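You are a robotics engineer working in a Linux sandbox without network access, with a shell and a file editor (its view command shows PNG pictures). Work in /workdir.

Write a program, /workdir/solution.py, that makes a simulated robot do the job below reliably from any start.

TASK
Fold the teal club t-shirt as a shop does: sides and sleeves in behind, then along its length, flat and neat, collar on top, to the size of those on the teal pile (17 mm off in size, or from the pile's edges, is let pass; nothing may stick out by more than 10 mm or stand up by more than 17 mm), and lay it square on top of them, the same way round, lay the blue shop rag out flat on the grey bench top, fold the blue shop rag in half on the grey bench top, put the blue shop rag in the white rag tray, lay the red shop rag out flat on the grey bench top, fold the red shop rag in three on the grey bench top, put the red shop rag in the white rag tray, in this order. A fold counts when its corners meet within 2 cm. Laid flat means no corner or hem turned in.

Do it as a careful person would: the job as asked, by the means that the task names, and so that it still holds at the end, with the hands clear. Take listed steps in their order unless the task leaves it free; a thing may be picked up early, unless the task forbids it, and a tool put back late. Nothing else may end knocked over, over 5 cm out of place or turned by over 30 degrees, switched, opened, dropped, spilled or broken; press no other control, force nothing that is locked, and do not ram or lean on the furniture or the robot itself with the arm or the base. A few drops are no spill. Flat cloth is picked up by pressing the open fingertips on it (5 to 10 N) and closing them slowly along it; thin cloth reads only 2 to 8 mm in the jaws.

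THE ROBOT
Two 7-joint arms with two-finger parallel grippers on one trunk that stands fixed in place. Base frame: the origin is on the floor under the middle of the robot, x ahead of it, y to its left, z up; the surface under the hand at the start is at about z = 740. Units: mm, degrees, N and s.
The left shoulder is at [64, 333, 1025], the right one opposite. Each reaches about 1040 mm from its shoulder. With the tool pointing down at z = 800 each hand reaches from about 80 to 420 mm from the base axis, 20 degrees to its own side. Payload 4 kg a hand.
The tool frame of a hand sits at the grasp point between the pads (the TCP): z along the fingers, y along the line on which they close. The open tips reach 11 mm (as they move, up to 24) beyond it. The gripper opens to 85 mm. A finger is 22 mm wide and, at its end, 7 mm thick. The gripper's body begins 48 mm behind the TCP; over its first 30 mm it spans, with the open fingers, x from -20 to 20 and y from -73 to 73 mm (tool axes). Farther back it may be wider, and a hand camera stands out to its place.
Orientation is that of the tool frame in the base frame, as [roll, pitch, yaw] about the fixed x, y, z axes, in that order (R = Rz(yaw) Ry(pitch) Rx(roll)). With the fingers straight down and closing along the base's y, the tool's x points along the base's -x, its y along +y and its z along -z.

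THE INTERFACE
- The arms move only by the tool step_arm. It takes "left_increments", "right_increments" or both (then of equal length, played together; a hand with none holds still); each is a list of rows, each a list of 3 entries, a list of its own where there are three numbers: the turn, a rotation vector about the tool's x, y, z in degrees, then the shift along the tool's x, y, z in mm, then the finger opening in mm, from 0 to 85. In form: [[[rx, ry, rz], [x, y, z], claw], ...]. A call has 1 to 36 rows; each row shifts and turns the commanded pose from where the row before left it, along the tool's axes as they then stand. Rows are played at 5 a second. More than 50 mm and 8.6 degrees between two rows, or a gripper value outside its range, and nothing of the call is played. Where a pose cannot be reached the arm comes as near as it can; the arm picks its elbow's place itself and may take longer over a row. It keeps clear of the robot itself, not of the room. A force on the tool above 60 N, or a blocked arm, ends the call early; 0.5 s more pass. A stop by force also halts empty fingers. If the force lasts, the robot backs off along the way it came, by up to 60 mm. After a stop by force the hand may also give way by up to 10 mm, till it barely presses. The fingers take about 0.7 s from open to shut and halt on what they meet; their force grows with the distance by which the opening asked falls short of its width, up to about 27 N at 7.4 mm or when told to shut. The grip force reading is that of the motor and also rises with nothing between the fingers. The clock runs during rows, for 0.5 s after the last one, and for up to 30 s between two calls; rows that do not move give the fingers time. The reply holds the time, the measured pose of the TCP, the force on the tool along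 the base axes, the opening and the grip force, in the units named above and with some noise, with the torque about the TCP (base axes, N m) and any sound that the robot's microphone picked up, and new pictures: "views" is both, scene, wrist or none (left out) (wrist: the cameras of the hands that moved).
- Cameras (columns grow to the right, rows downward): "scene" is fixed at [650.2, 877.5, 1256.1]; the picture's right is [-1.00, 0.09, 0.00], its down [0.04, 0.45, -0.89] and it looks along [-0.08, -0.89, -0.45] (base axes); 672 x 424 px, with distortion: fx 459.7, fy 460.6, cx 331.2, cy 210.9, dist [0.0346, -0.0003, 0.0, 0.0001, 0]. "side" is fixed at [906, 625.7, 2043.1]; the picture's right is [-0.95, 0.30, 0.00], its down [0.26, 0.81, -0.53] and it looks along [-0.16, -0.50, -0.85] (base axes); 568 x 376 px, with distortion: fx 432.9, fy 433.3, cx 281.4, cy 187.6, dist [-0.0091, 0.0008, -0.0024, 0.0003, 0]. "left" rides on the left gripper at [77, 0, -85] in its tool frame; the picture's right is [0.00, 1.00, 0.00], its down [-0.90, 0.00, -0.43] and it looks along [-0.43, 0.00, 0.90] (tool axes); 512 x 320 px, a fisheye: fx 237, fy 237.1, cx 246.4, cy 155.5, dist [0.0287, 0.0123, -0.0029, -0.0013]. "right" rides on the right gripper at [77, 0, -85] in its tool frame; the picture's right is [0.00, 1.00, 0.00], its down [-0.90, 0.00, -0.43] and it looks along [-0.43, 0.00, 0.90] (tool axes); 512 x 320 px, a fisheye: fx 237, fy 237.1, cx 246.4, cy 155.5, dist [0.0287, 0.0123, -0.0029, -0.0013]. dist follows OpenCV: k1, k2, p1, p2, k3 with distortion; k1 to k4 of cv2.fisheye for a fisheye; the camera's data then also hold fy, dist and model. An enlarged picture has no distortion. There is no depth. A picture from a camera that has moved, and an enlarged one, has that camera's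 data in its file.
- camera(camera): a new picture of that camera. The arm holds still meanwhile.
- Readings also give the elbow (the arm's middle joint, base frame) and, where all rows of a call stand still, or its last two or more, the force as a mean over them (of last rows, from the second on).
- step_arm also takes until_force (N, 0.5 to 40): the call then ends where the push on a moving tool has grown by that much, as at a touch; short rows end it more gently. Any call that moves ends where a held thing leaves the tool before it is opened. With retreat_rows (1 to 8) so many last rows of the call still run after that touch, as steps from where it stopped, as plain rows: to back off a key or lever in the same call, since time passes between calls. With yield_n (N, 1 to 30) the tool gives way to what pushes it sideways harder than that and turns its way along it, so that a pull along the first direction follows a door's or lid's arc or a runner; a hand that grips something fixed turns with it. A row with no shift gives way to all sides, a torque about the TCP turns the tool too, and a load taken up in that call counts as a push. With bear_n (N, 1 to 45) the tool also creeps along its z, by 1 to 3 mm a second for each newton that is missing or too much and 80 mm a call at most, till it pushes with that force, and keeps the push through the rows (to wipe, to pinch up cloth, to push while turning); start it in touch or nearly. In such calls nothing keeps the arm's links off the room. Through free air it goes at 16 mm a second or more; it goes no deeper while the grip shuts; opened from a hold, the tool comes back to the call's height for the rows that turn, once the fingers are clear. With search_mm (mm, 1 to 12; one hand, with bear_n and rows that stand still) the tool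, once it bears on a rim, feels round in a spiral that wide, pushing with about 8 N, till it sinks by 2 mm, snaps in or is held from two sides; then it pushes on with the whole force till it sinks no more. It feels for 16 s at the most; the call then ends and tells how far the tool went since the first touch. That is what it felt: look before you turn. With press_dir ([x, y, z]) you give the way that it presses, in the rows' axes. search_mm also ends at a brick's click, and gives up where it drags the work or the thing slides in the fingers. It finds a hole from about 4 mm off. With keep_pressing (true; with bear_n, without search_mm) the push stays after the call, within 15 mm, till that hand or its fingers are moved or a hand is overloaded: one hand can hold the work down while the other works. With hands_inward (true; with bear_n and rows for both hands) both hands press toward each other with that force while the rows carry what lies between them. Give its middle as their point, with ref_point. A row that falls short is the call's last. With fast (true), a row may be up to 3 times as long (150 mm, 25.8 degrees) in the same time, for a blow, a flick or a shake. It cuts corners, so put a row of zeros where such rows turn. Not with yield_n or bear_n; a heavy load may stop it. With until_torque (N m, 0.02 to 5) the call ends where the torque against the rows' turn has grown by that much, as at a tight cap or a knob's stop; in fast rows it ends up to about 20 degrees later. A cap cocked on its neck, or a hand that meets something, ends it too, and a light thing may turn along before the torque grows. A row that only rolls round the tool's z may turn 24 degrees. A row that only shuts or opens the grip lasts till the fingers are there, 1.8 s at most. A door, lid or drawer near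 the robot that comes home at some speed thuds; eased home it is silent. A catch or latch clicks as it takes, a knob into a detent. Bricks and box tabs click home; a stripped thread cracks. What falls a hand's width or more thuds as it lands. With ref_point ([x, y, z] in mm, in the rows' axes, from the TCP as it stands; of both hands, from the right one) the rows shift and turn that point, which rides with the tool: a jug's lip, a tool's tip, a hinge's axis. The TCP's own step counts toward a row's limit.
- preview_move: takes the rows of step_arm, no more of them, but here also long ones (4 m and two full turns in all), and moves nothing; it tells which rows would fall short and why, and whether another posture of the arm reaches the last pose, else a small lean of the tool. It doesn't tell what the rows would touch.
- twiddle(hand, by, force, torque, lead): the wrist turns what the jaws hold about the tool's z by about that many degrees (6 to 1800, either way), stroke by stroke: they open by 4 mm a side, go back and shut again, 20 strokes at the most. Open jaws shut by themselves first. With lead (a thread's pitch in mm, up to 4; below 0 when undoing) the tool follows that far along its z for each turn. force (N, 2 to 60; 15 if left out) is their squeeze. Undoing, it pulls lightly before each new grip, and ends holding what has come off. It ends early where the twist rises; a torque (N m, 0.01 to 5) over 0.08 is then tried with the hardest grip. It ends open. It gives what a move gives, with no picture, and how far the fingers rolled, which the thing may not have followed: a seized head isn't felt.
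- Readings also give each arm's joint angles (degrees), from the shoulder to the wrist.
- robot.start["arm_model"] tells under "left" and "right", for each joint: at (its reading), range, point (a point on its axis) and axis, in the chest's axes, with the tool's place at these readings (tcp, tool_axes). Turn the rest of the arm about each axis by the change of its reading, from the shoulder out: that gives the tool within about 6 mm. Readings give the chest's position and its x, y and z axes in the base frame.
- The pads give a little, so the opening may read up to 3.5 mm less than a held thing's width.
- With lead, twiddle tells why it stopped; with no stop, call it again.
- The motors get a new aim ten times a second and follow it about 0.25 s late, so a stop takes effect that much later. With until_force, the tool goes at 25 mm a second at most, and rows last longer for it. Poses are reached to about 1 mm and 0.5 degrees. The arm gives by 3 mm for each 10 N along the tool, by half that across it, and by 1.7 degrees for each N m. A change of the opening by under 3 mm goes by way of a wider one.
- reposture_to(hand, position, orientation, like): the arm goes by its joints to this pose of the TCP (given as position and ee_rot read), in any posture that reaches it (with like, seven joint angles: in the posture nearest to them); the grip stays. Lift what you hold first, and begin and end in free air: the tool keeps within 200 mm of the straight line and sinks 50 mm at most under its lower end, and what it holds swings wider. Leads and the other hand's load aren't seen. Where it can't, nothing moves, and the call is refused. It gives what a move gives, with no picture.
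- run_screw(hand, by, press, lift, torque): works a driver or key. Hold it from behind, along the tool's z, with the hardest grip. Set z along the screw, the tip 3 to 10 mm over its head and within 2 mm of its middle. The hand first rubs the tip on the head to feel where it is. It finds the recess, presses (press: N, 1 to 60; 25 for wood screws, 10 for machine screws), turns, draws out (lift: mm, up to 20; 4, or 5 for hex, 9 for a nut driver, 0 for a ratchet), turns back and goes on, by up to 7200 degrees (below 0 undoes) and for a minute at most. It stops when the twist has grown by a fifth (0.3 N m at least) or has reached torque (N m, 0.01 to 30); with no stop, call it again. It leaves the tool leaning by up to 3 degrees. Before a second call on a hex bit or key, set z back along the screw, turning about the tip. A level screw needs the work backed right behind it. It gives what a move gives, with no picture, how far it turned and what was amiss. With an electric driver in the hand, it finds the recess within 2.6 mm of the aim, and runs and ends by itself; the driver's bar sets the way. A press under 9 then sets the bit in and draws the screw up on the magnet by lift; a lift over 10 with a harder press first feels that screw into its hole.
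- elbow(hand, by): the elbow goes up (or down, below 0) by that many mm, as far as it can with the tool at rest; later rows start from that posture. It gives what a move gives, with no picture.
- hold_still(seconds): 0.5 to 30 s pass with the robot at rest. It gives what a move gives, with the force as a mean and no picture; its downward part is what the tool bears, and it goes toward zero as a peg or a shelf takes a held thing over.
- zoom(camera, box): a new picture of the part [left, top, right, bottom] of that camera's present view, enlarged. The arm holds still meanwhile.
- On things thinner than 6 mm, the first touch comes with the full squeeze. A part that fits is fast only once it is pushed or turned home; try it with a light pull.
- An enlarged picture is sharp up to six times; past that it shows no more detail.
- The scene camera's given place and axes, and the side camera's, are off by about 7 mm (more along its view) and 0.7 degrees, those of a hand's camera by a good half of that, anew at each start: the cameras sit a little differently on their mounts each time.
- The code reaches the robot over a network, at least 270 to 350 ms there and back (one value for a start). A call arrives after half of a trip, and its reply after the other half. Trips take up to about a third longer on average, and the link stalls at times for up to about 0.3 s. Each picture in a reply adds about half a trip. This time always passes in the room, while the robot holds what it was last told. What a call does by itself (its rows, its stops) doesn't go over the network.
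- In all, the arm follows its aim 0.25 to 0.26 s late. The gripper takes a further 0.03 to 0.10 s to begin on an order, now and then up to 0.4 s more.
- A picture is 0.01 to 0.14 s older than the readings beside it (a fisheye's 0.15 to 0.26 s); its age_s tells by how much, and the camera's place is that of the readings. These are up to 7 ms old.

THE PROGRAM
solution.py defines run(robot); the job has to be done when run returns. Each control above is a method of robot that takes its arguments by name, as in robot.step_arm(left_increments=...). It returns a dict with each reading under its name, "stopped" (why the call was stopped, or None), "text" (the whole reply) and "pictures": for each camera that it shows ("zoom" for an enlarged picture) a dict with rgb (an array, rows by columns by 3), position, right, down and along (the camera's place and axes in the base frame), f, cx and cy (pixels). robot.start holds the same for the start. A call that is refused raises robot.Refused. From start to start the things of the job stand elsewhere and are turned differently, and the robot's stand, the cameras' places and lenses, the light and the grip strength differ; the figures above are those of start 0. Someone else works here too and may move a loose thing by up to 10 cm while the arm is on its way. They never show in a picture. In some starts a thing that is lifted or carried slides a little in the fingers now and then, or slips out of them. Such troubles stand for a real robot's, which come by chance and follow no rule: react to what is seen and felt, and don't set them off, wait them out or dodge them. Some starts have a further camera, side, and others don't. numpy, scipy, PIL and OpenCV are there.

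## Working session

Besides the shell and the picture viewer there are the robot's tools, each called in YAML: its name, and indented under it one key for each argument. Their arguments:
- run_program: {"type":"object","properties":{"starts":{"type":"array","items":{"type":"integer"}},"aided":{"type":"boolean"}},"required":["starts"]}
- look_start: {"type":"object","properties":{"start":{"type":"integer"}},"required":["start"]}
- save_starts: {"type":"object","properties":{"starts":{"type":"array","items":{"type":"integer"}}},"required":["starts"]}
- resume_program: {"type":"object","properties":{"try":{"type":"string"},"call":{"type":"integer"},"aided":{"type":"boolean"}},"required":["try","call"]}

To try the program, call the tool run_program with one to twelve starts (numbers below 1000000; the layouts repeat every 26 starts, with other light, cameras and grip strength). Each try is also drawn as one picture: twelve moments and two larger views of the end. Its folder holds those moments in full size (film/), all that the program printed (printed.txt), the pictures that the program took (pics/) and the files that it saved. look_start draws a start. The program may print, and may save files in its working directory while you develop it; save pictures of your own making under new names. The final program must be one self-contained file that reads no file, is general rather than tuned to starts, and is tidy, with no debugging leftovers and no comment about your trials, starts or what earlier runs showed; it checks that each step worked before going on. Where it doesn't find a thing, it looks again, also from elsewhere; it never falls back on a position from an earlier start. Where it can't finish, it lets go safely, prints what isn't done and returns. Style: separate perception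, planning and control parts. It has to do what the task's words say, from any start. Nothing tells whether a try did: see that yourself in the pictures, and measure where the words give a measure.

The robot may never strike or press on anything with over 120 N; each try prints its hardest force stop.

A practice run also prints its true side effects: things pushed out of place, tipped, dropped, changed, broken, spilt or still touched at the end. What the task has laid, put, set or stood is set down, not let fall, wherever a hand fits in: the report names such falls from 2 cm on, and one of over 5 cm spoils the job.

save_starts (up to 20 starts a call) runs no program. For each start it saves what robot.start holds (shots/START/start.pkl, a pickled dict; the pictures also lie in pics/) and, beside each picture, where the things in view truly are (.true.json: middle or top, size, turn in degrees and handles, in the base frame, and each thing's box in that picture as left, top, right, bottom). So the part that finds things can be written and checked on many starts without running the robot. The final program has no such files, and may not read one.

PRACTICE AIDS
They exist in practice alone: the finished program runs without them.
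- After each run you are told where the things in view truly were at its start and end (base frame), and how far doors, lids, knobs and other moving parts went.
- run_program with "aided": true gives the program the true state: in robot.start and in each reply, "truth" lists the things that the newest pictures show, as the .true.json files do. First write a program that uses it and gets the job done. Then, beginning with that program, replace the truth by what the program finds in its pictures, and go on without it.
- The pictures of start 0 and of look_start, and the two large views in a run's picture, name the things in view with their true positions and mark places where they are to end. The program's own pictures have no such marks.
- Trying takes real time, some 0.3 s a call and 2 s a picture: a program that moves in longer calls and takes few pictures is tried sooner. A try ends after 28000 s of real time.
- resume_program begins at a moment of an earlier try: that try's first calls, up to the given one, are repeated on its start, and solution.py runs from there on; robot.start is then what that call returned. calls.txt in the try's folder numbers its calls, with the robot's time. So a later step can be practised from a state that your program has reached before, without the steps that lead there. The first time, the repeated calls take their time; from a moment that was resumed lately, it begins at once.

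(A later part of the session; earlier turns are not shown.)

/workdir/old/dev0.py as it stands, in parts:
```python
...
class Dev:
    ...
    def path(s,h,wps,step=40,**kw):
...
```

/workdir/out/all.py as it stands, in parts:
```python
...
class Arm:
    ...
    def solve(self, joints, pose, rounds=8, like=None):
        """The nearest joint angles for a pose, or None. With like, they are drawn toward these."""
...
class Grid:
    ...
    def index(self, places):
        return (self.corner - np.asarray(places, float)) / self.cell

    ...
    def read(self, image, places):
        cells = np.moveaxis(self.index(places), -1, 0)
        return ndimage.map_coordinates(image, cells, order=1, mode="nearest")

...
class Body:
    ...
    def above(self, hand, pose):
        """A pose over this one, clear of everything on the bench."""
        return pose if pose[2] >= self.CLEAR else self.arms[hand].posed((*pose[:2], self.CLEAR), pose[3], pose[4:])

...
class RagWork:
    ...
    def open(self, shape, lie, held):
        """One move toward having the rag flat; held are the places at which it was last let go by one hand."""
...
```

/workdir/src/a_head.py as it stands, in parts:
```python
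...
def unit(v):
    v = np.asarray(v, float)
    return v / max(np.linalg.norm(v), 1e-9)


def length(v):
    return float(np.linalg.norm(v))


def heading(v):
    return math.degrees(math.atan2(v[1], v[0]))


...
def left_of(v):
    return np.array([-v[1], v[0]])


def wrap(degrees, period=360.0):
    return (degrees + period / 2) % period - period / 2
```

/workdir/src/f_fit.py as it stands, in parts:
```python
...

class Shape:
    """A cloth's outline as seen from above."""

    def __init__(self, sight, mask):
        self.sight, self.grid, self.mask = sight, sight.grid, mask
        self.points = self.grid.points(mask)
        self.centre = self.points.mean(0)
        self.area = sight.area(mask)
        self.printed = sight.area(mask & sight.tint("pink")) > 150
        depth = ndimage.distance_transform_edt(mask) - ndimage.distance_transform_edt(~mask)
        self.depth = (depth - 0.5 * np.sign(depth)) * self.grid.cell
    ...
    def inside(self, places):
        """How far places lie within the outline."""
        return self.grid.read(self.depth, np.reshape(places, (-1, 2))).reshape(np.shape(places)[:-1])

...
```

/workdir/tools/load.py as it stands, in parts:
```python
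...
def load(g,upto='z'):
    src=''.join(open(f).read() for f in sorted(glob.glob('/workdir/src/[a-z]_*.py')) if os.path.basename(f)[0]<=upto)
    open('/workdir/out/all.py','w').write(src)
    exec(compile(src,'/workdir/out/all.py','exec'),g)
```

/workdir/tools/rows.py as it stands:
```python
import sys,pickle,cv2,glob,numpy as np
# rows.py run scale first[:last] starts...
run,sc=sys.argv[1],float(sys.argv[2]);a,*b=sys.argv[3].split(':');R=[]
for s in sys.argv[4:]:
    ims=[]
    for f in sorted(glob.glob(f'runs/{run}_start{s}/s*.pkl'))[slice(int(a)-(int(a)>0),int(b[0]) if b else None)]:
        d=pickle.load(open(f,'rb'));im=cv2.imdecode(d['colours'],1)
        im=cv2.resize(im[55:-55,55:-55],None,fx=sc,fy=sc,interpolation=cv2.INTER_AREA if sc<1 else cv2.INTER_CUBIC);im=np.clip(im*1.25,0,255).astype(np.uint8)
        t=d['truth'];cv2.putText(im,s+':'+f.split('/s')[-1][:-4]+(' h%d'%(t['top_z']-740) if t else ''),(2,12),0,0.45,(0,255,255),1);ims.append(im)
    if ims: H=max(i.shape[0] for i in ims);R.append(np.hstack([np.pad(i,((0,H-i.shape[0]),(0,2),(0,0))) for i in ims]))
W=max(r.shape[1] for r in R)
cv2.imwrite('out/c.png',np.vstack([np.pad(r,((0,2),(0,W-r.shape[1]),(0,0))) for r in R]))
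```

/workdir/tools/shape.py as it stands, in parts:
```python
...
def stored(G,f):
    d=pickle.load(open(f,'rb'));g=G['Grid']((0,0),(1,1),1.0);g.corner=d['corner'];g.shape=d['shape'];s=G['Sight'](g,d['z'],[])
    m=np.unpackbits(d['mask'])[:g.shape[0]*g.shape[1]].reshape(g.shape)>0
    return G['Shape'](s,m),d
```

View /workdir/out/c.png

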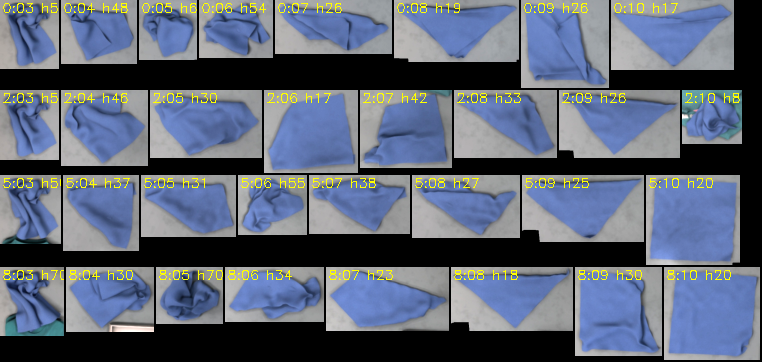

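```bash
cd /workdir; python3 tools/rows.py 020 0.5 3:10 0 1 2 3 5 7 8 9 11 14 15 19; grep -h "pinch\|PLAN\|bear_n" runs/020_start5/log.txt | cut -c1-220 | head -50; cat runs/020_start5/printed.txt | head; ls runs/020_start5 | head -50
```

```text
PLAN draw the teal t-shirt out #12 l [505. 115.] [121.  -0.   0.] -> [840. 220.] [121.  15.  -2.]
  #14 step_arm 11 {'bear_n': 7} t 31.9 l [499 107 767] F[ 0.4 -1.   6.1] w2.3 g25.3
PLAN draw the blue rag out #23 l [703. 469.] [58.  0.  0.] -> [580. 200.] [75.  0.  0.]
  #27 step_arm 11 {'bear_n': 7} t 76.8 l [690 449 768] F[-0.7  0.3  7.1] w3.1 g6.2
  #30 step_arm 9 {'bear_n': 7} t 96.0 l [580 202 763] F[-0.3  0.3  4.5] w44.1 g0.3
PLAN draw the blue rag out #34 l [403.  17.] [209.  -0.  -0.] -> [580. 200.] [75.  0.  0.]
  #38 step_arm 11 {'bear_n': 7} t 112.5 l [424  29 766] F[-0.1  0.9  7.3] w0.0 g17.3
  #41 step_arm 11 {'bear_n': 7} t 119.3 l [429  30 766] F[0.8 0.  6.8] w2.4 g26.3
  #44 step_arm 9 {'bear_n': 7} t 138.6 l [579 200 764] F[-0.1 -1.4  5.3] w42.6 g0.1
PLAN draw the blue rag out #48 l [457. -91.] [241.  -0.  -0.] -> [580. 200.] [75.  0.  0.]
  #52 step_arm 11 {'bear_n': 7} t 157.6 l [471 -70 766] F[ 0.1 -0.1  7.7] w1.7 g27.9
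PLAN draw the blue rag out #57 l [429. -45.] [116.  -0.   0.] -> [580. 200.] [75.  0.  0.]
  #61 step_arm 11 {'bear_n': 7} t 185.8 l [442 -66 767] F[0.4 1.3 6.5] w7.7 g4.9
  #63 step_arm 9 {'bear_n': 7} t 197.7 l [580 203 763] F[-1.7  0.7  7.9] w43.0 g1.7
PLAN draw the blue rag out #67 l [562. -73.] [250.  -0.  -0.] -> [580. 200.] [75.  0.  0.]
  #71 step_arm 11 {'bear_n': 7} t 220.9 l [570 -52 766] F[-0.3 -1.5  6.2] w6.2 g3.7
  #74 step_arm 9 {'bear_n': 7} t 237.2 l [581 203 762] F[0.  0.3 5.5] w43.4 g0.5
PLAN lay_out #78 l [594. 213.] [86.  0.  0.] -> [620. 163.] [91.  0.  0.] r [ 572. -120.] [278.   0.  -0.] -> [ 620. -123.] [283.   0.   0.]
  #80 step_arm 11 {'bear_n': 7} t 259.4 l [592 190 768] F[-2.4  2.2  7.1] w6.5 g6.2 r [569 -94 766] F[-0.9  0.8  7.1] w2.6 g27.8
PLAN lay_out #87 l [592. 207.] [99. -0.  0.] -> [380. 119.] [134.   0.   0.] r [457.  20.] [186.  -0.  -0.] -> [380. -79.] [222.   0.   0.]
  #89 step_arm 11 {'bear_n': 7} t 285.3 l [596 183 766] F[1.  1.3 6. ] w2.5 g25.1 r [483  22 766] F[-0.8 -1.7  8.5] w2.3 g27.3
  #93 step_arm 9 {'bear_n': 7} t 296.8 l [380 131 765] F[-0.6  0.8 -0.8] w42.1 g0.0 r [382 -95 764] F[-1.1  1.4  6.9] w42.6 g0.9
PLAN fold the blue rag #97 l [515. 124.] [87.  0.  0.] -> [354. 133.] [87. 22.  3.] r [ 501. -120.] [267.  -0.  -0.] -> [ 340. -111.] [267.  11.   9.]
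  #99 step_arm 11 {'bear_n': 7} t 311.3 l [496 125 766] F[-1.4 -0.1  8.5] w2.0 g24.6 r [ 479 -120  766] F[-0.2 -0.9  8.3] w2.5 g28.2
PLAN put the blue rag in the tray #106 r [324. -64.] [89.  0.  0.] -> [ 340. -508.] [ 91. -25.  -0.] l [334.  96.] [104.  -0.   0.] -> [ 345. -348.] [106. -18. -17.]
  #108 step_arm 11 {'bear_n': 7} t 344.4 l [352  97 766] F[-1.8 -0.1  6.8] w5.2 g17.7 r [343 -61 766] F[-0.4  0.5  6.6] w7.8 g4.4
calls.txt
film
film.png
log.txt
o01.jpg
o02.jpg
o03.jpg
o04.jpg
o05.jpg
o06.jpg
o07.jpg
o08.jpg
o09.jpg
o10.jpg
o11.jpg
o12.jpg
pics
printed.txt
s01.pkl
s02.pkl
s03.pkl
s04.pkl
s05.pkl
s06.pkl
s07.pkl
s08.pkl
s09.pkl
s10.pkl
s11.pkl
s12.pkl
solution.py
```

View /workdir/out/c.png

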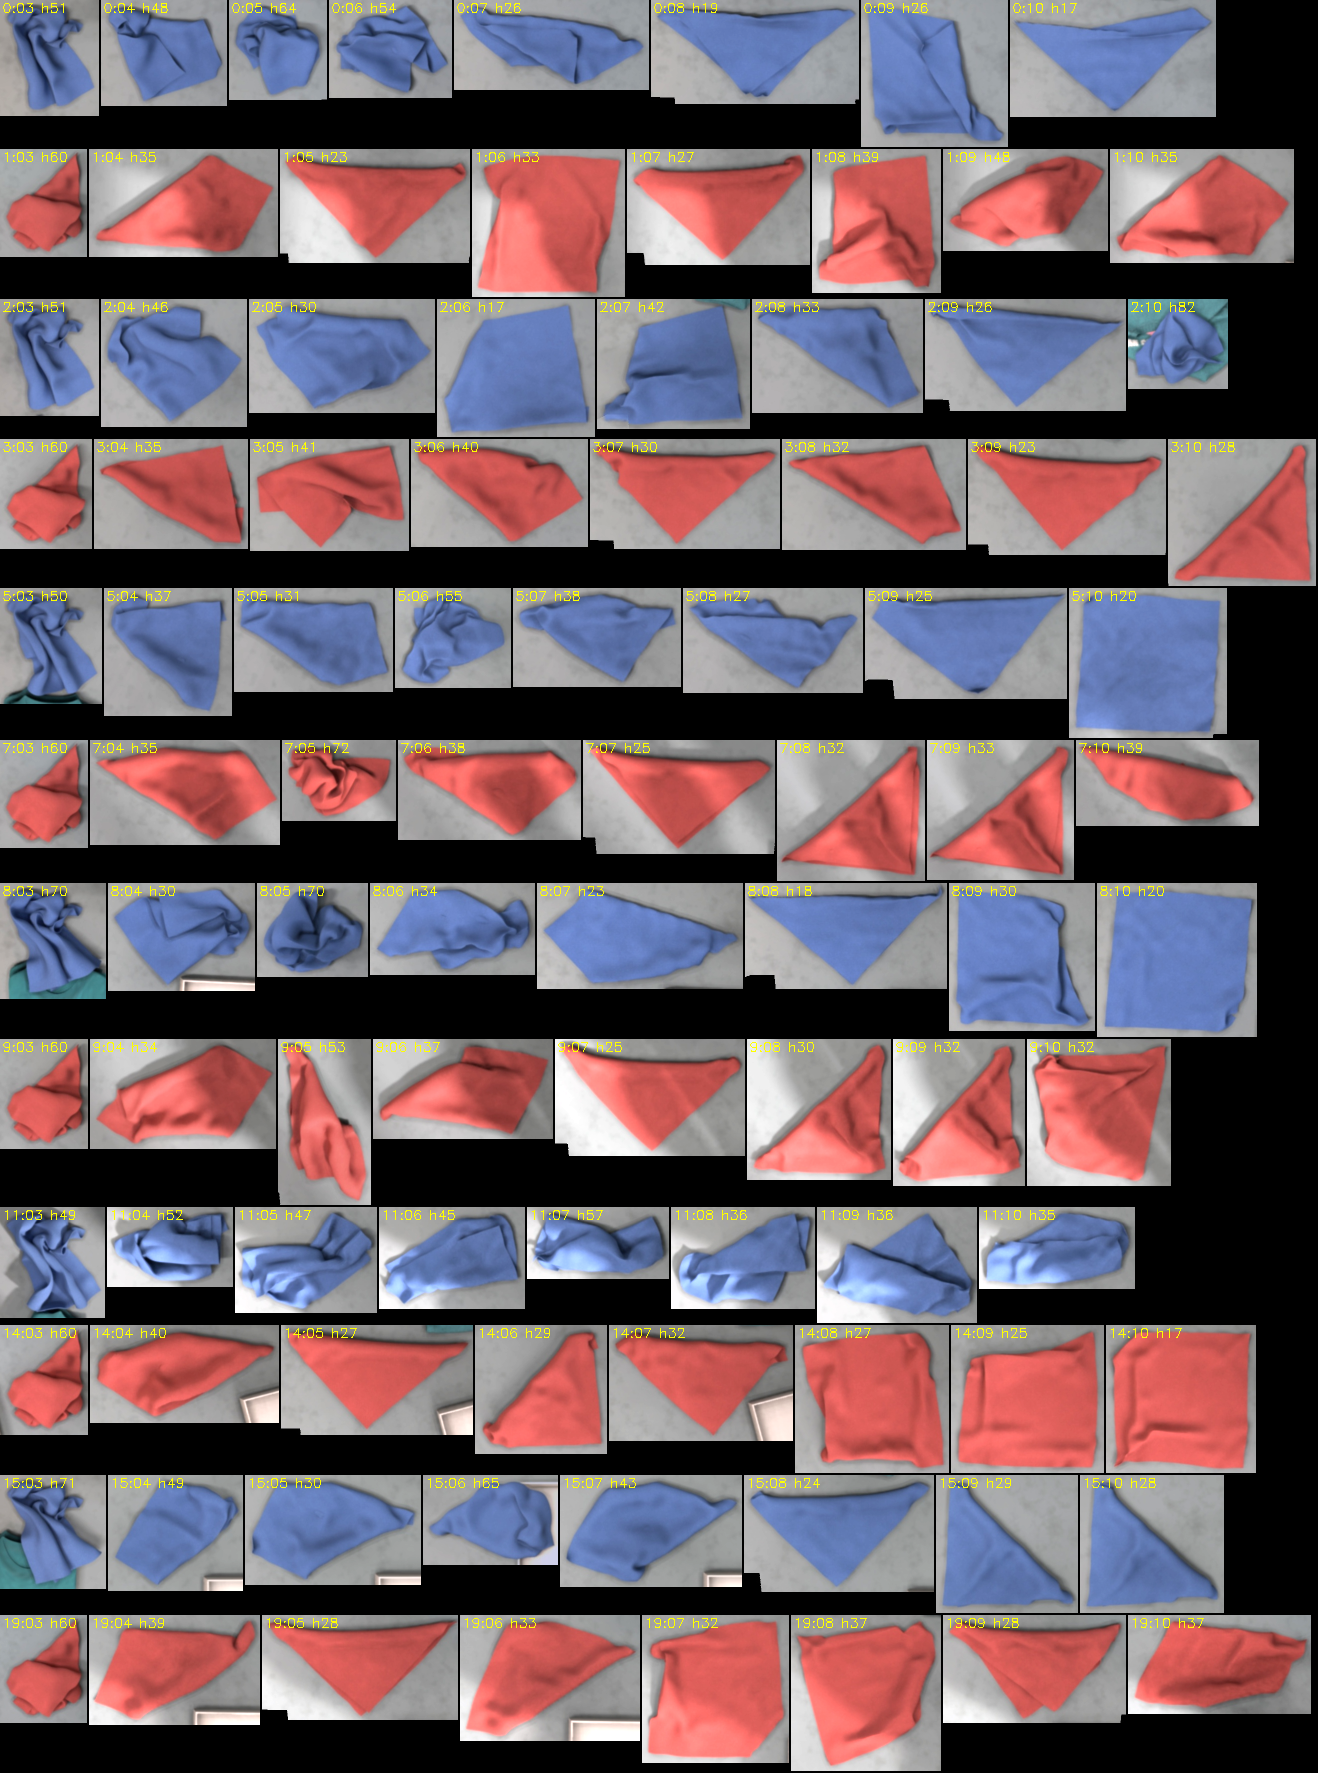

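```bash
cd /workdir; grep -n "def corners" -A32 old/src018/f_fit.py; cat tools/shape.py tools/t_flat.py; cat src/dev_starts.py | cut -c1-300; python3 - <<'E'
import pickle
d=pickle.load(open('/workdir/runs/020_start5/s10.pkl','rb'));print(d['truth'])
d=pickle.load(open('/workdir/runs/020_start5/s11.pkl','rb'));print(d['truth'])
d=pickle.load(open('/workdir/runs/020_start5/s02.pkl','rb'));print(d['truth'])
E
tail -30 runs/020_start5/printed.txt
```

```text
100:    def corners(self, widest=130.0):
101-        """The outline's corners, each with its angle."""
102-        before, after = np.roll(self.rim, 14, 0) - self.rim, np.roll(self.rim, -14, 0) - self.rim
103-        cosines = (before * after).sum(1) / np.maximum(np.linalg.norm(before, axis=1) * np.linalg.norm(after, axis=1), 1)
104-        angles = np.where(self.inside(self.rim + (before + after) / 4) > 0, np.degrees(np.arccos(cosines.clip(-1, 1))), 180)
105-        sharpest = (angles == ndimage.minimum_filter1d(angles, 21, mode="wrap")) & (angles < widest)
106-        return list(zip(self.rim[sharpest], angles[sharpest]))
107-
108-    def side_end(self, corner, sense):
109-        """Where the outline, followed from a corner one way round, stops being straight."""
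110-        start = np.linalg.norm(self.rim - corner, axis=1).argmin()
111-        ahead = self.rim[(start + sense * np.arange(3, 160)) % len(self.rim)]
112-        count = 8
113-        while count < len(ahead) - 1 and np.abs((ahead[:count] - ahead[0]) @ left_of(unit(ahead[count] - ahead[0]))).max() < 6:
114-            count += 1
115-        return ahead[count - 4]
116-
117-    def box(self, hint):
118-        """The rectangle along which most of the outline runs, with the axis that lies nearest to hint."""
119-        box = Box.around(self.rim, hint)
120-        for _ in range(2):
121-            shares, sides, slopes = np.linspace(-0.35, 0.35, 15), [], []
122-            for quarter in range(4):
123-                out = direction(heading(box.axis) + 90 * quarter)
124-                half, along = box.size[quarter % 2] / 2, shares * box.size[1 - quarter % 2]
125-                reach = [(self.edge(box.centre + half * out + s * left_of(out), out, 45) - box.centre) @ out for s in along]
126-                sides.append(np.median(reach))
127-                slopes.append(np.polyfit(along, reach, 1)[0])
128-            turn = -math.degrees(np.average(slopes, weights=box.size[[1, 0, 1, 0]] ** 2))
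129-            box = Box(box.at((sides[0] - sides[2]) / 2, (sides[1] - sides[3]) / 2), rotated(box.axis, turn),
130-                      (sides[0] + sides[2], sides[1] + sides[3]))
131-        return box
132-
import pickle,cv2,numpy as np
def stored(G,f):
    d=pickle.load(open(f,'rb'));g=G['Grid']((0,0),(1,1),1.0);g.corner=d['corner'];g.shape=d['shape'];s=G['Sight'](g,d['z'],[])
    m=np.unpackbits(d['mask'])[:g.shape[0]*g.shape[1]].reshape(g.shape)>0
    return G['Shape'](s,m),d
import sys,glob;sys.path.insert(0,'tools');from load import load;load(globals());from shape import stored
exec(open('src/z_dev.py').read().split('NAMES=')[0])
def hook(*a): pass
for f in sorted(glob.glob(sys.argv[1])):
    d=pickle.load(open(f,'rb'))
    if d['cloth']=='teal' or np.unpackbits(d['mask']).sum()<64000: continue
    sh,d=stored(globals(),f);lie=sh.fit(RAG)[0];C=rag_corners(sh,lie);T=np.array(d['truth']['own_corners'])[:,:2];sides=np.linalg.norm(C-np.roll(C,1,0),axis=1)
    near=[T[np.linalg.norm(T-c,axis=1).argmin()] for c in C]
    print(f[5:-4],'%d %.3f'%(sh.area,lie.score),sides.round(),' '.join('%.2f/%2d'%(sh.bluntness(c),sh.inside(t)+100*0) for c,t in zip(C,near)),lies_flat(sh,lie),d['truth']['lies_open'])
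STARTS={(650, 877): 0, (368, 1019): 1, (719, 995): 2, (594, 866): 3, (836, 913): 4, (213, 876): 5, (208, 975): 6, (867, 913): 7, (447, 957): 8, (177, 936): 9, (176, 955): 10, (202, 929): 11, (178, 833): 12, (740, 1307): 13, (849, 968): 14, (179, 947): 15, (169, 953): 16, (917, 1321): 17, (745, 1362)
MODEL={'left': {'at': [50.53, 36.9, 9.95, 54.94, -5.95, 88.58, 137.61], 'range': [[-175.0, 175.0], [-126.0, 126.0], [-175.0, 175.0], [2.0, 145.0], [-175.0, 175.0], [-117.0, 117.0], [-175.0, 175.0]], 'point': [[60.0, 330.0, -128.4], [64.1, 333.4, 0.0], [149.4, 240.0, 168.2], [225.4, 137.8, 335.8], [3
{'name': 'blue shop rag', 'centre': [486.0, 4.0, 742.0], 'corners': [[357.0, -113.0, 760.0], [613.0, -141.0, 741.0], [622.0, 114.0, 745.0], [359.0, 148.0, 746.0]], 'top_z': 760.0, 'own_corners': [[613.0, -141.0, 741.0], [611.0, 120.0, 755.0], [359.0, 148.0, 746.0], [357.0, -113.0, 760.0]], 'lies_open': 0.96}
{'name': 'blue shop rag', 'centre': [392.0, 15.0, 745.0], 'corners': [[337.0, 145.0, 768.0], [321.0, -116.0, 741.0], [458.0, -121.0, 741.0], [451.0, 153.0, 743.0]], 'top_z': 768.0, 'own_corners': [[458.0, -121.0, 741.0], [435.0, 131.0, 755.0], [451.0, 153.0, 743.0], [419.0, -90.0, 741.0]], 'lies_open': 0.49}
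{'name': 'teal club t-shirt', 'centre': [812.0, -2.0, 753.0], 'corners': [[813.0, 246.0, 746.0], [722.0, -162.0, 749.0], [897.0, -132.0, 767.0], [846.0, 241.0, 744.0]], 'top_z': 790.0, 'own_corners': [[883.0, -13.0, 742.0], [688.0, -80.0, 741.0], [839.0, -95.0, 745.0], [846.0, 241.0, 744.0]], 'lies_open': 0.43, 'neck': [816.0, -5.0, 750.0]}
```

```bash
cd /workdir; mkdir -p old/src020; cp src/*.py old/src020/; cat tools/load.py; python3 - <<'E'
import re
p='src/f_fit.py';s=open(p).read()
s=s.replace('''class Shape:
    """A cloth's outline as seen from above."""
''','''class Corner:
    """A square corner of an outline: its tip, the ways that its two sides take, and how far these run straight."""

    def __init__(self, tip, ways, runs, flaw):
        self.tip, self.ways, self.runs, self.flaw = tip, ways, runs, flaw
        self.outward = -unit(ways[0] + ways[1])


class Shape:
    """A cloth's outline as seen from above."""
''')
s=s.replace('''    def box(self, hint):''','''    def side(self, index, sense):
        """The line that the outline follows from one of its points on, how far it strays from it, and how far it runs."""
        ahead = self.rim[(index + sense * np.arange(5, 150)) % len(self.rim)]
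        middle = ahead[:22].mean(0)
        way = np.linalg.svd(ahead[:22] - middle)[2][0]
        way *= np.sign(way @ (ahead[21] - ahead[0]))
        count = 12
        while count < len(ahead) - 1 and np.abs((ahead[:count] - ahead[0]) @ left_of(unit(ahead[count] - ahead[0]))).max() < 6:
            count += 1
        return middle, way, np.abs((ahead[:22] - middle) @ left_of(way)).max(), length(ahead[count - 5] - self.rim[index])

    def corners(self):
        """The outline's square corners."""
        before, after = np.roll(self.rim, 20, 0), np.roll(self.rim, -20, 0)
        middles = (before + after) / 2
        height = np.linalg.norm(self.rim - middles, axis=1) * (self.inside(middles) > 0)
        found = []
        for i in np.flatnonzero((height == ndimage.maximum_filter1d(height, 31, mode="wrap")) & (height > 16)):
            points, ways, strays, runs = zip(self.side(i, 1), self.side(i, -1))
            askew = abs(abs(wrap(heading(ways[0]) - heading(ways[1]))) - 90)
            if askew < 22:
                meeting = points[0] + ways[0] * np.linalg.solve(np.array(ways).T, points[1] - points[0])[0]
                missing = max(-self.inside(meeting) - 3, 0)
                if missing < 9 and max(strays) < 5:
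                    tip = self.tip(meeting, -unit(ways[0] + ways[1]), 15)
                    found.append(Corner(tip, ways, runs, askew + 2 * missing + 3 * max(strays)))
        return found

    def box(self, hint):''')
open(p,'w').write(s)
E
cat > tools/t_corn.py <<'E'
import sys,glob;sys.path.insert(0,'tools');from load import load;load(globals());from shape import stored
exec(open('src/z_dev.py').read().split('NAMES=')[0])
def hook(*a): pass
R=[]
for s in sys.argv[3:]:
    ims=[]
    for f in sorted(glob.glob(f'runs/{sys.argv[1]}_start{s}/s*.pkl')):
        sh,d=stored(globals(),f)
        if d['cloth']=='teal' or sh.area<27000: continue
        im=np.clip(cv2.imdecode(d['colours'],1)*1.25,0,255).astype(np.uint8).copy();ix=lambda p:tuple(int(v) for v in sh.grid.index(p)[::-1])
        for c in sh.corners():
            for w,r in zip(c.ways,c.runs): cv2.line(im,ix(c.tip),ix(c.tip+w*r),(0,255,255),2)
            cv2.putText(im,'%d'%c.flaw,ix(c.tip-c.outward*40),0,0.8,(255,255,255),2)
        if d['truth']:
            for t in d['truth']['own_corners']: cv2.circle(im,ix(t[:2]),6,(0,255,0),-1)
        sc=float(sys.argv[2]);im=cv2.resize(im[55:-55,55:-55],None,fx=sc,fy=sc,interpolation=cv2.INTER_AREA);cv2.putText(im,s+':'+f.split('/s')[-1][:-4],(2,12),0,0.45,(0,255,255),1);ims.append(im)
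    H=max(i.shape[0] for i in ims);R.append(np.hstack([np.pad(i,((0,H-i.shape[0]),(0,2),(0,0))) for i in ims]))
W=max(r.shape[1] for r in R)
cv2.imwrite('out/c.png',np.vstack([np.pad(r,((0,2),(0,W-r.shape[1]),(0,0))) for r in R]))
E
python3 tools/t_corn.py 020 0.5 0 1 2 3 5 7 8 9 14 15 19
```

```text
import glob,pickle,sys,os
import numpy as np
np.set_printoptions(precision=1,suppress=True,linewidth=170)
def load(g,upto='z'):
    src=''.join(open(f).read() for f in sorted(glob.glob('/workdir/src/[a-z]_*.py')) if os.path.basename(f)[0]<=upto)
    open('/workdir/out/all.py','w').write(src)
    exec(compile(src,'/workdir/out/all.py','exec'),g)
```

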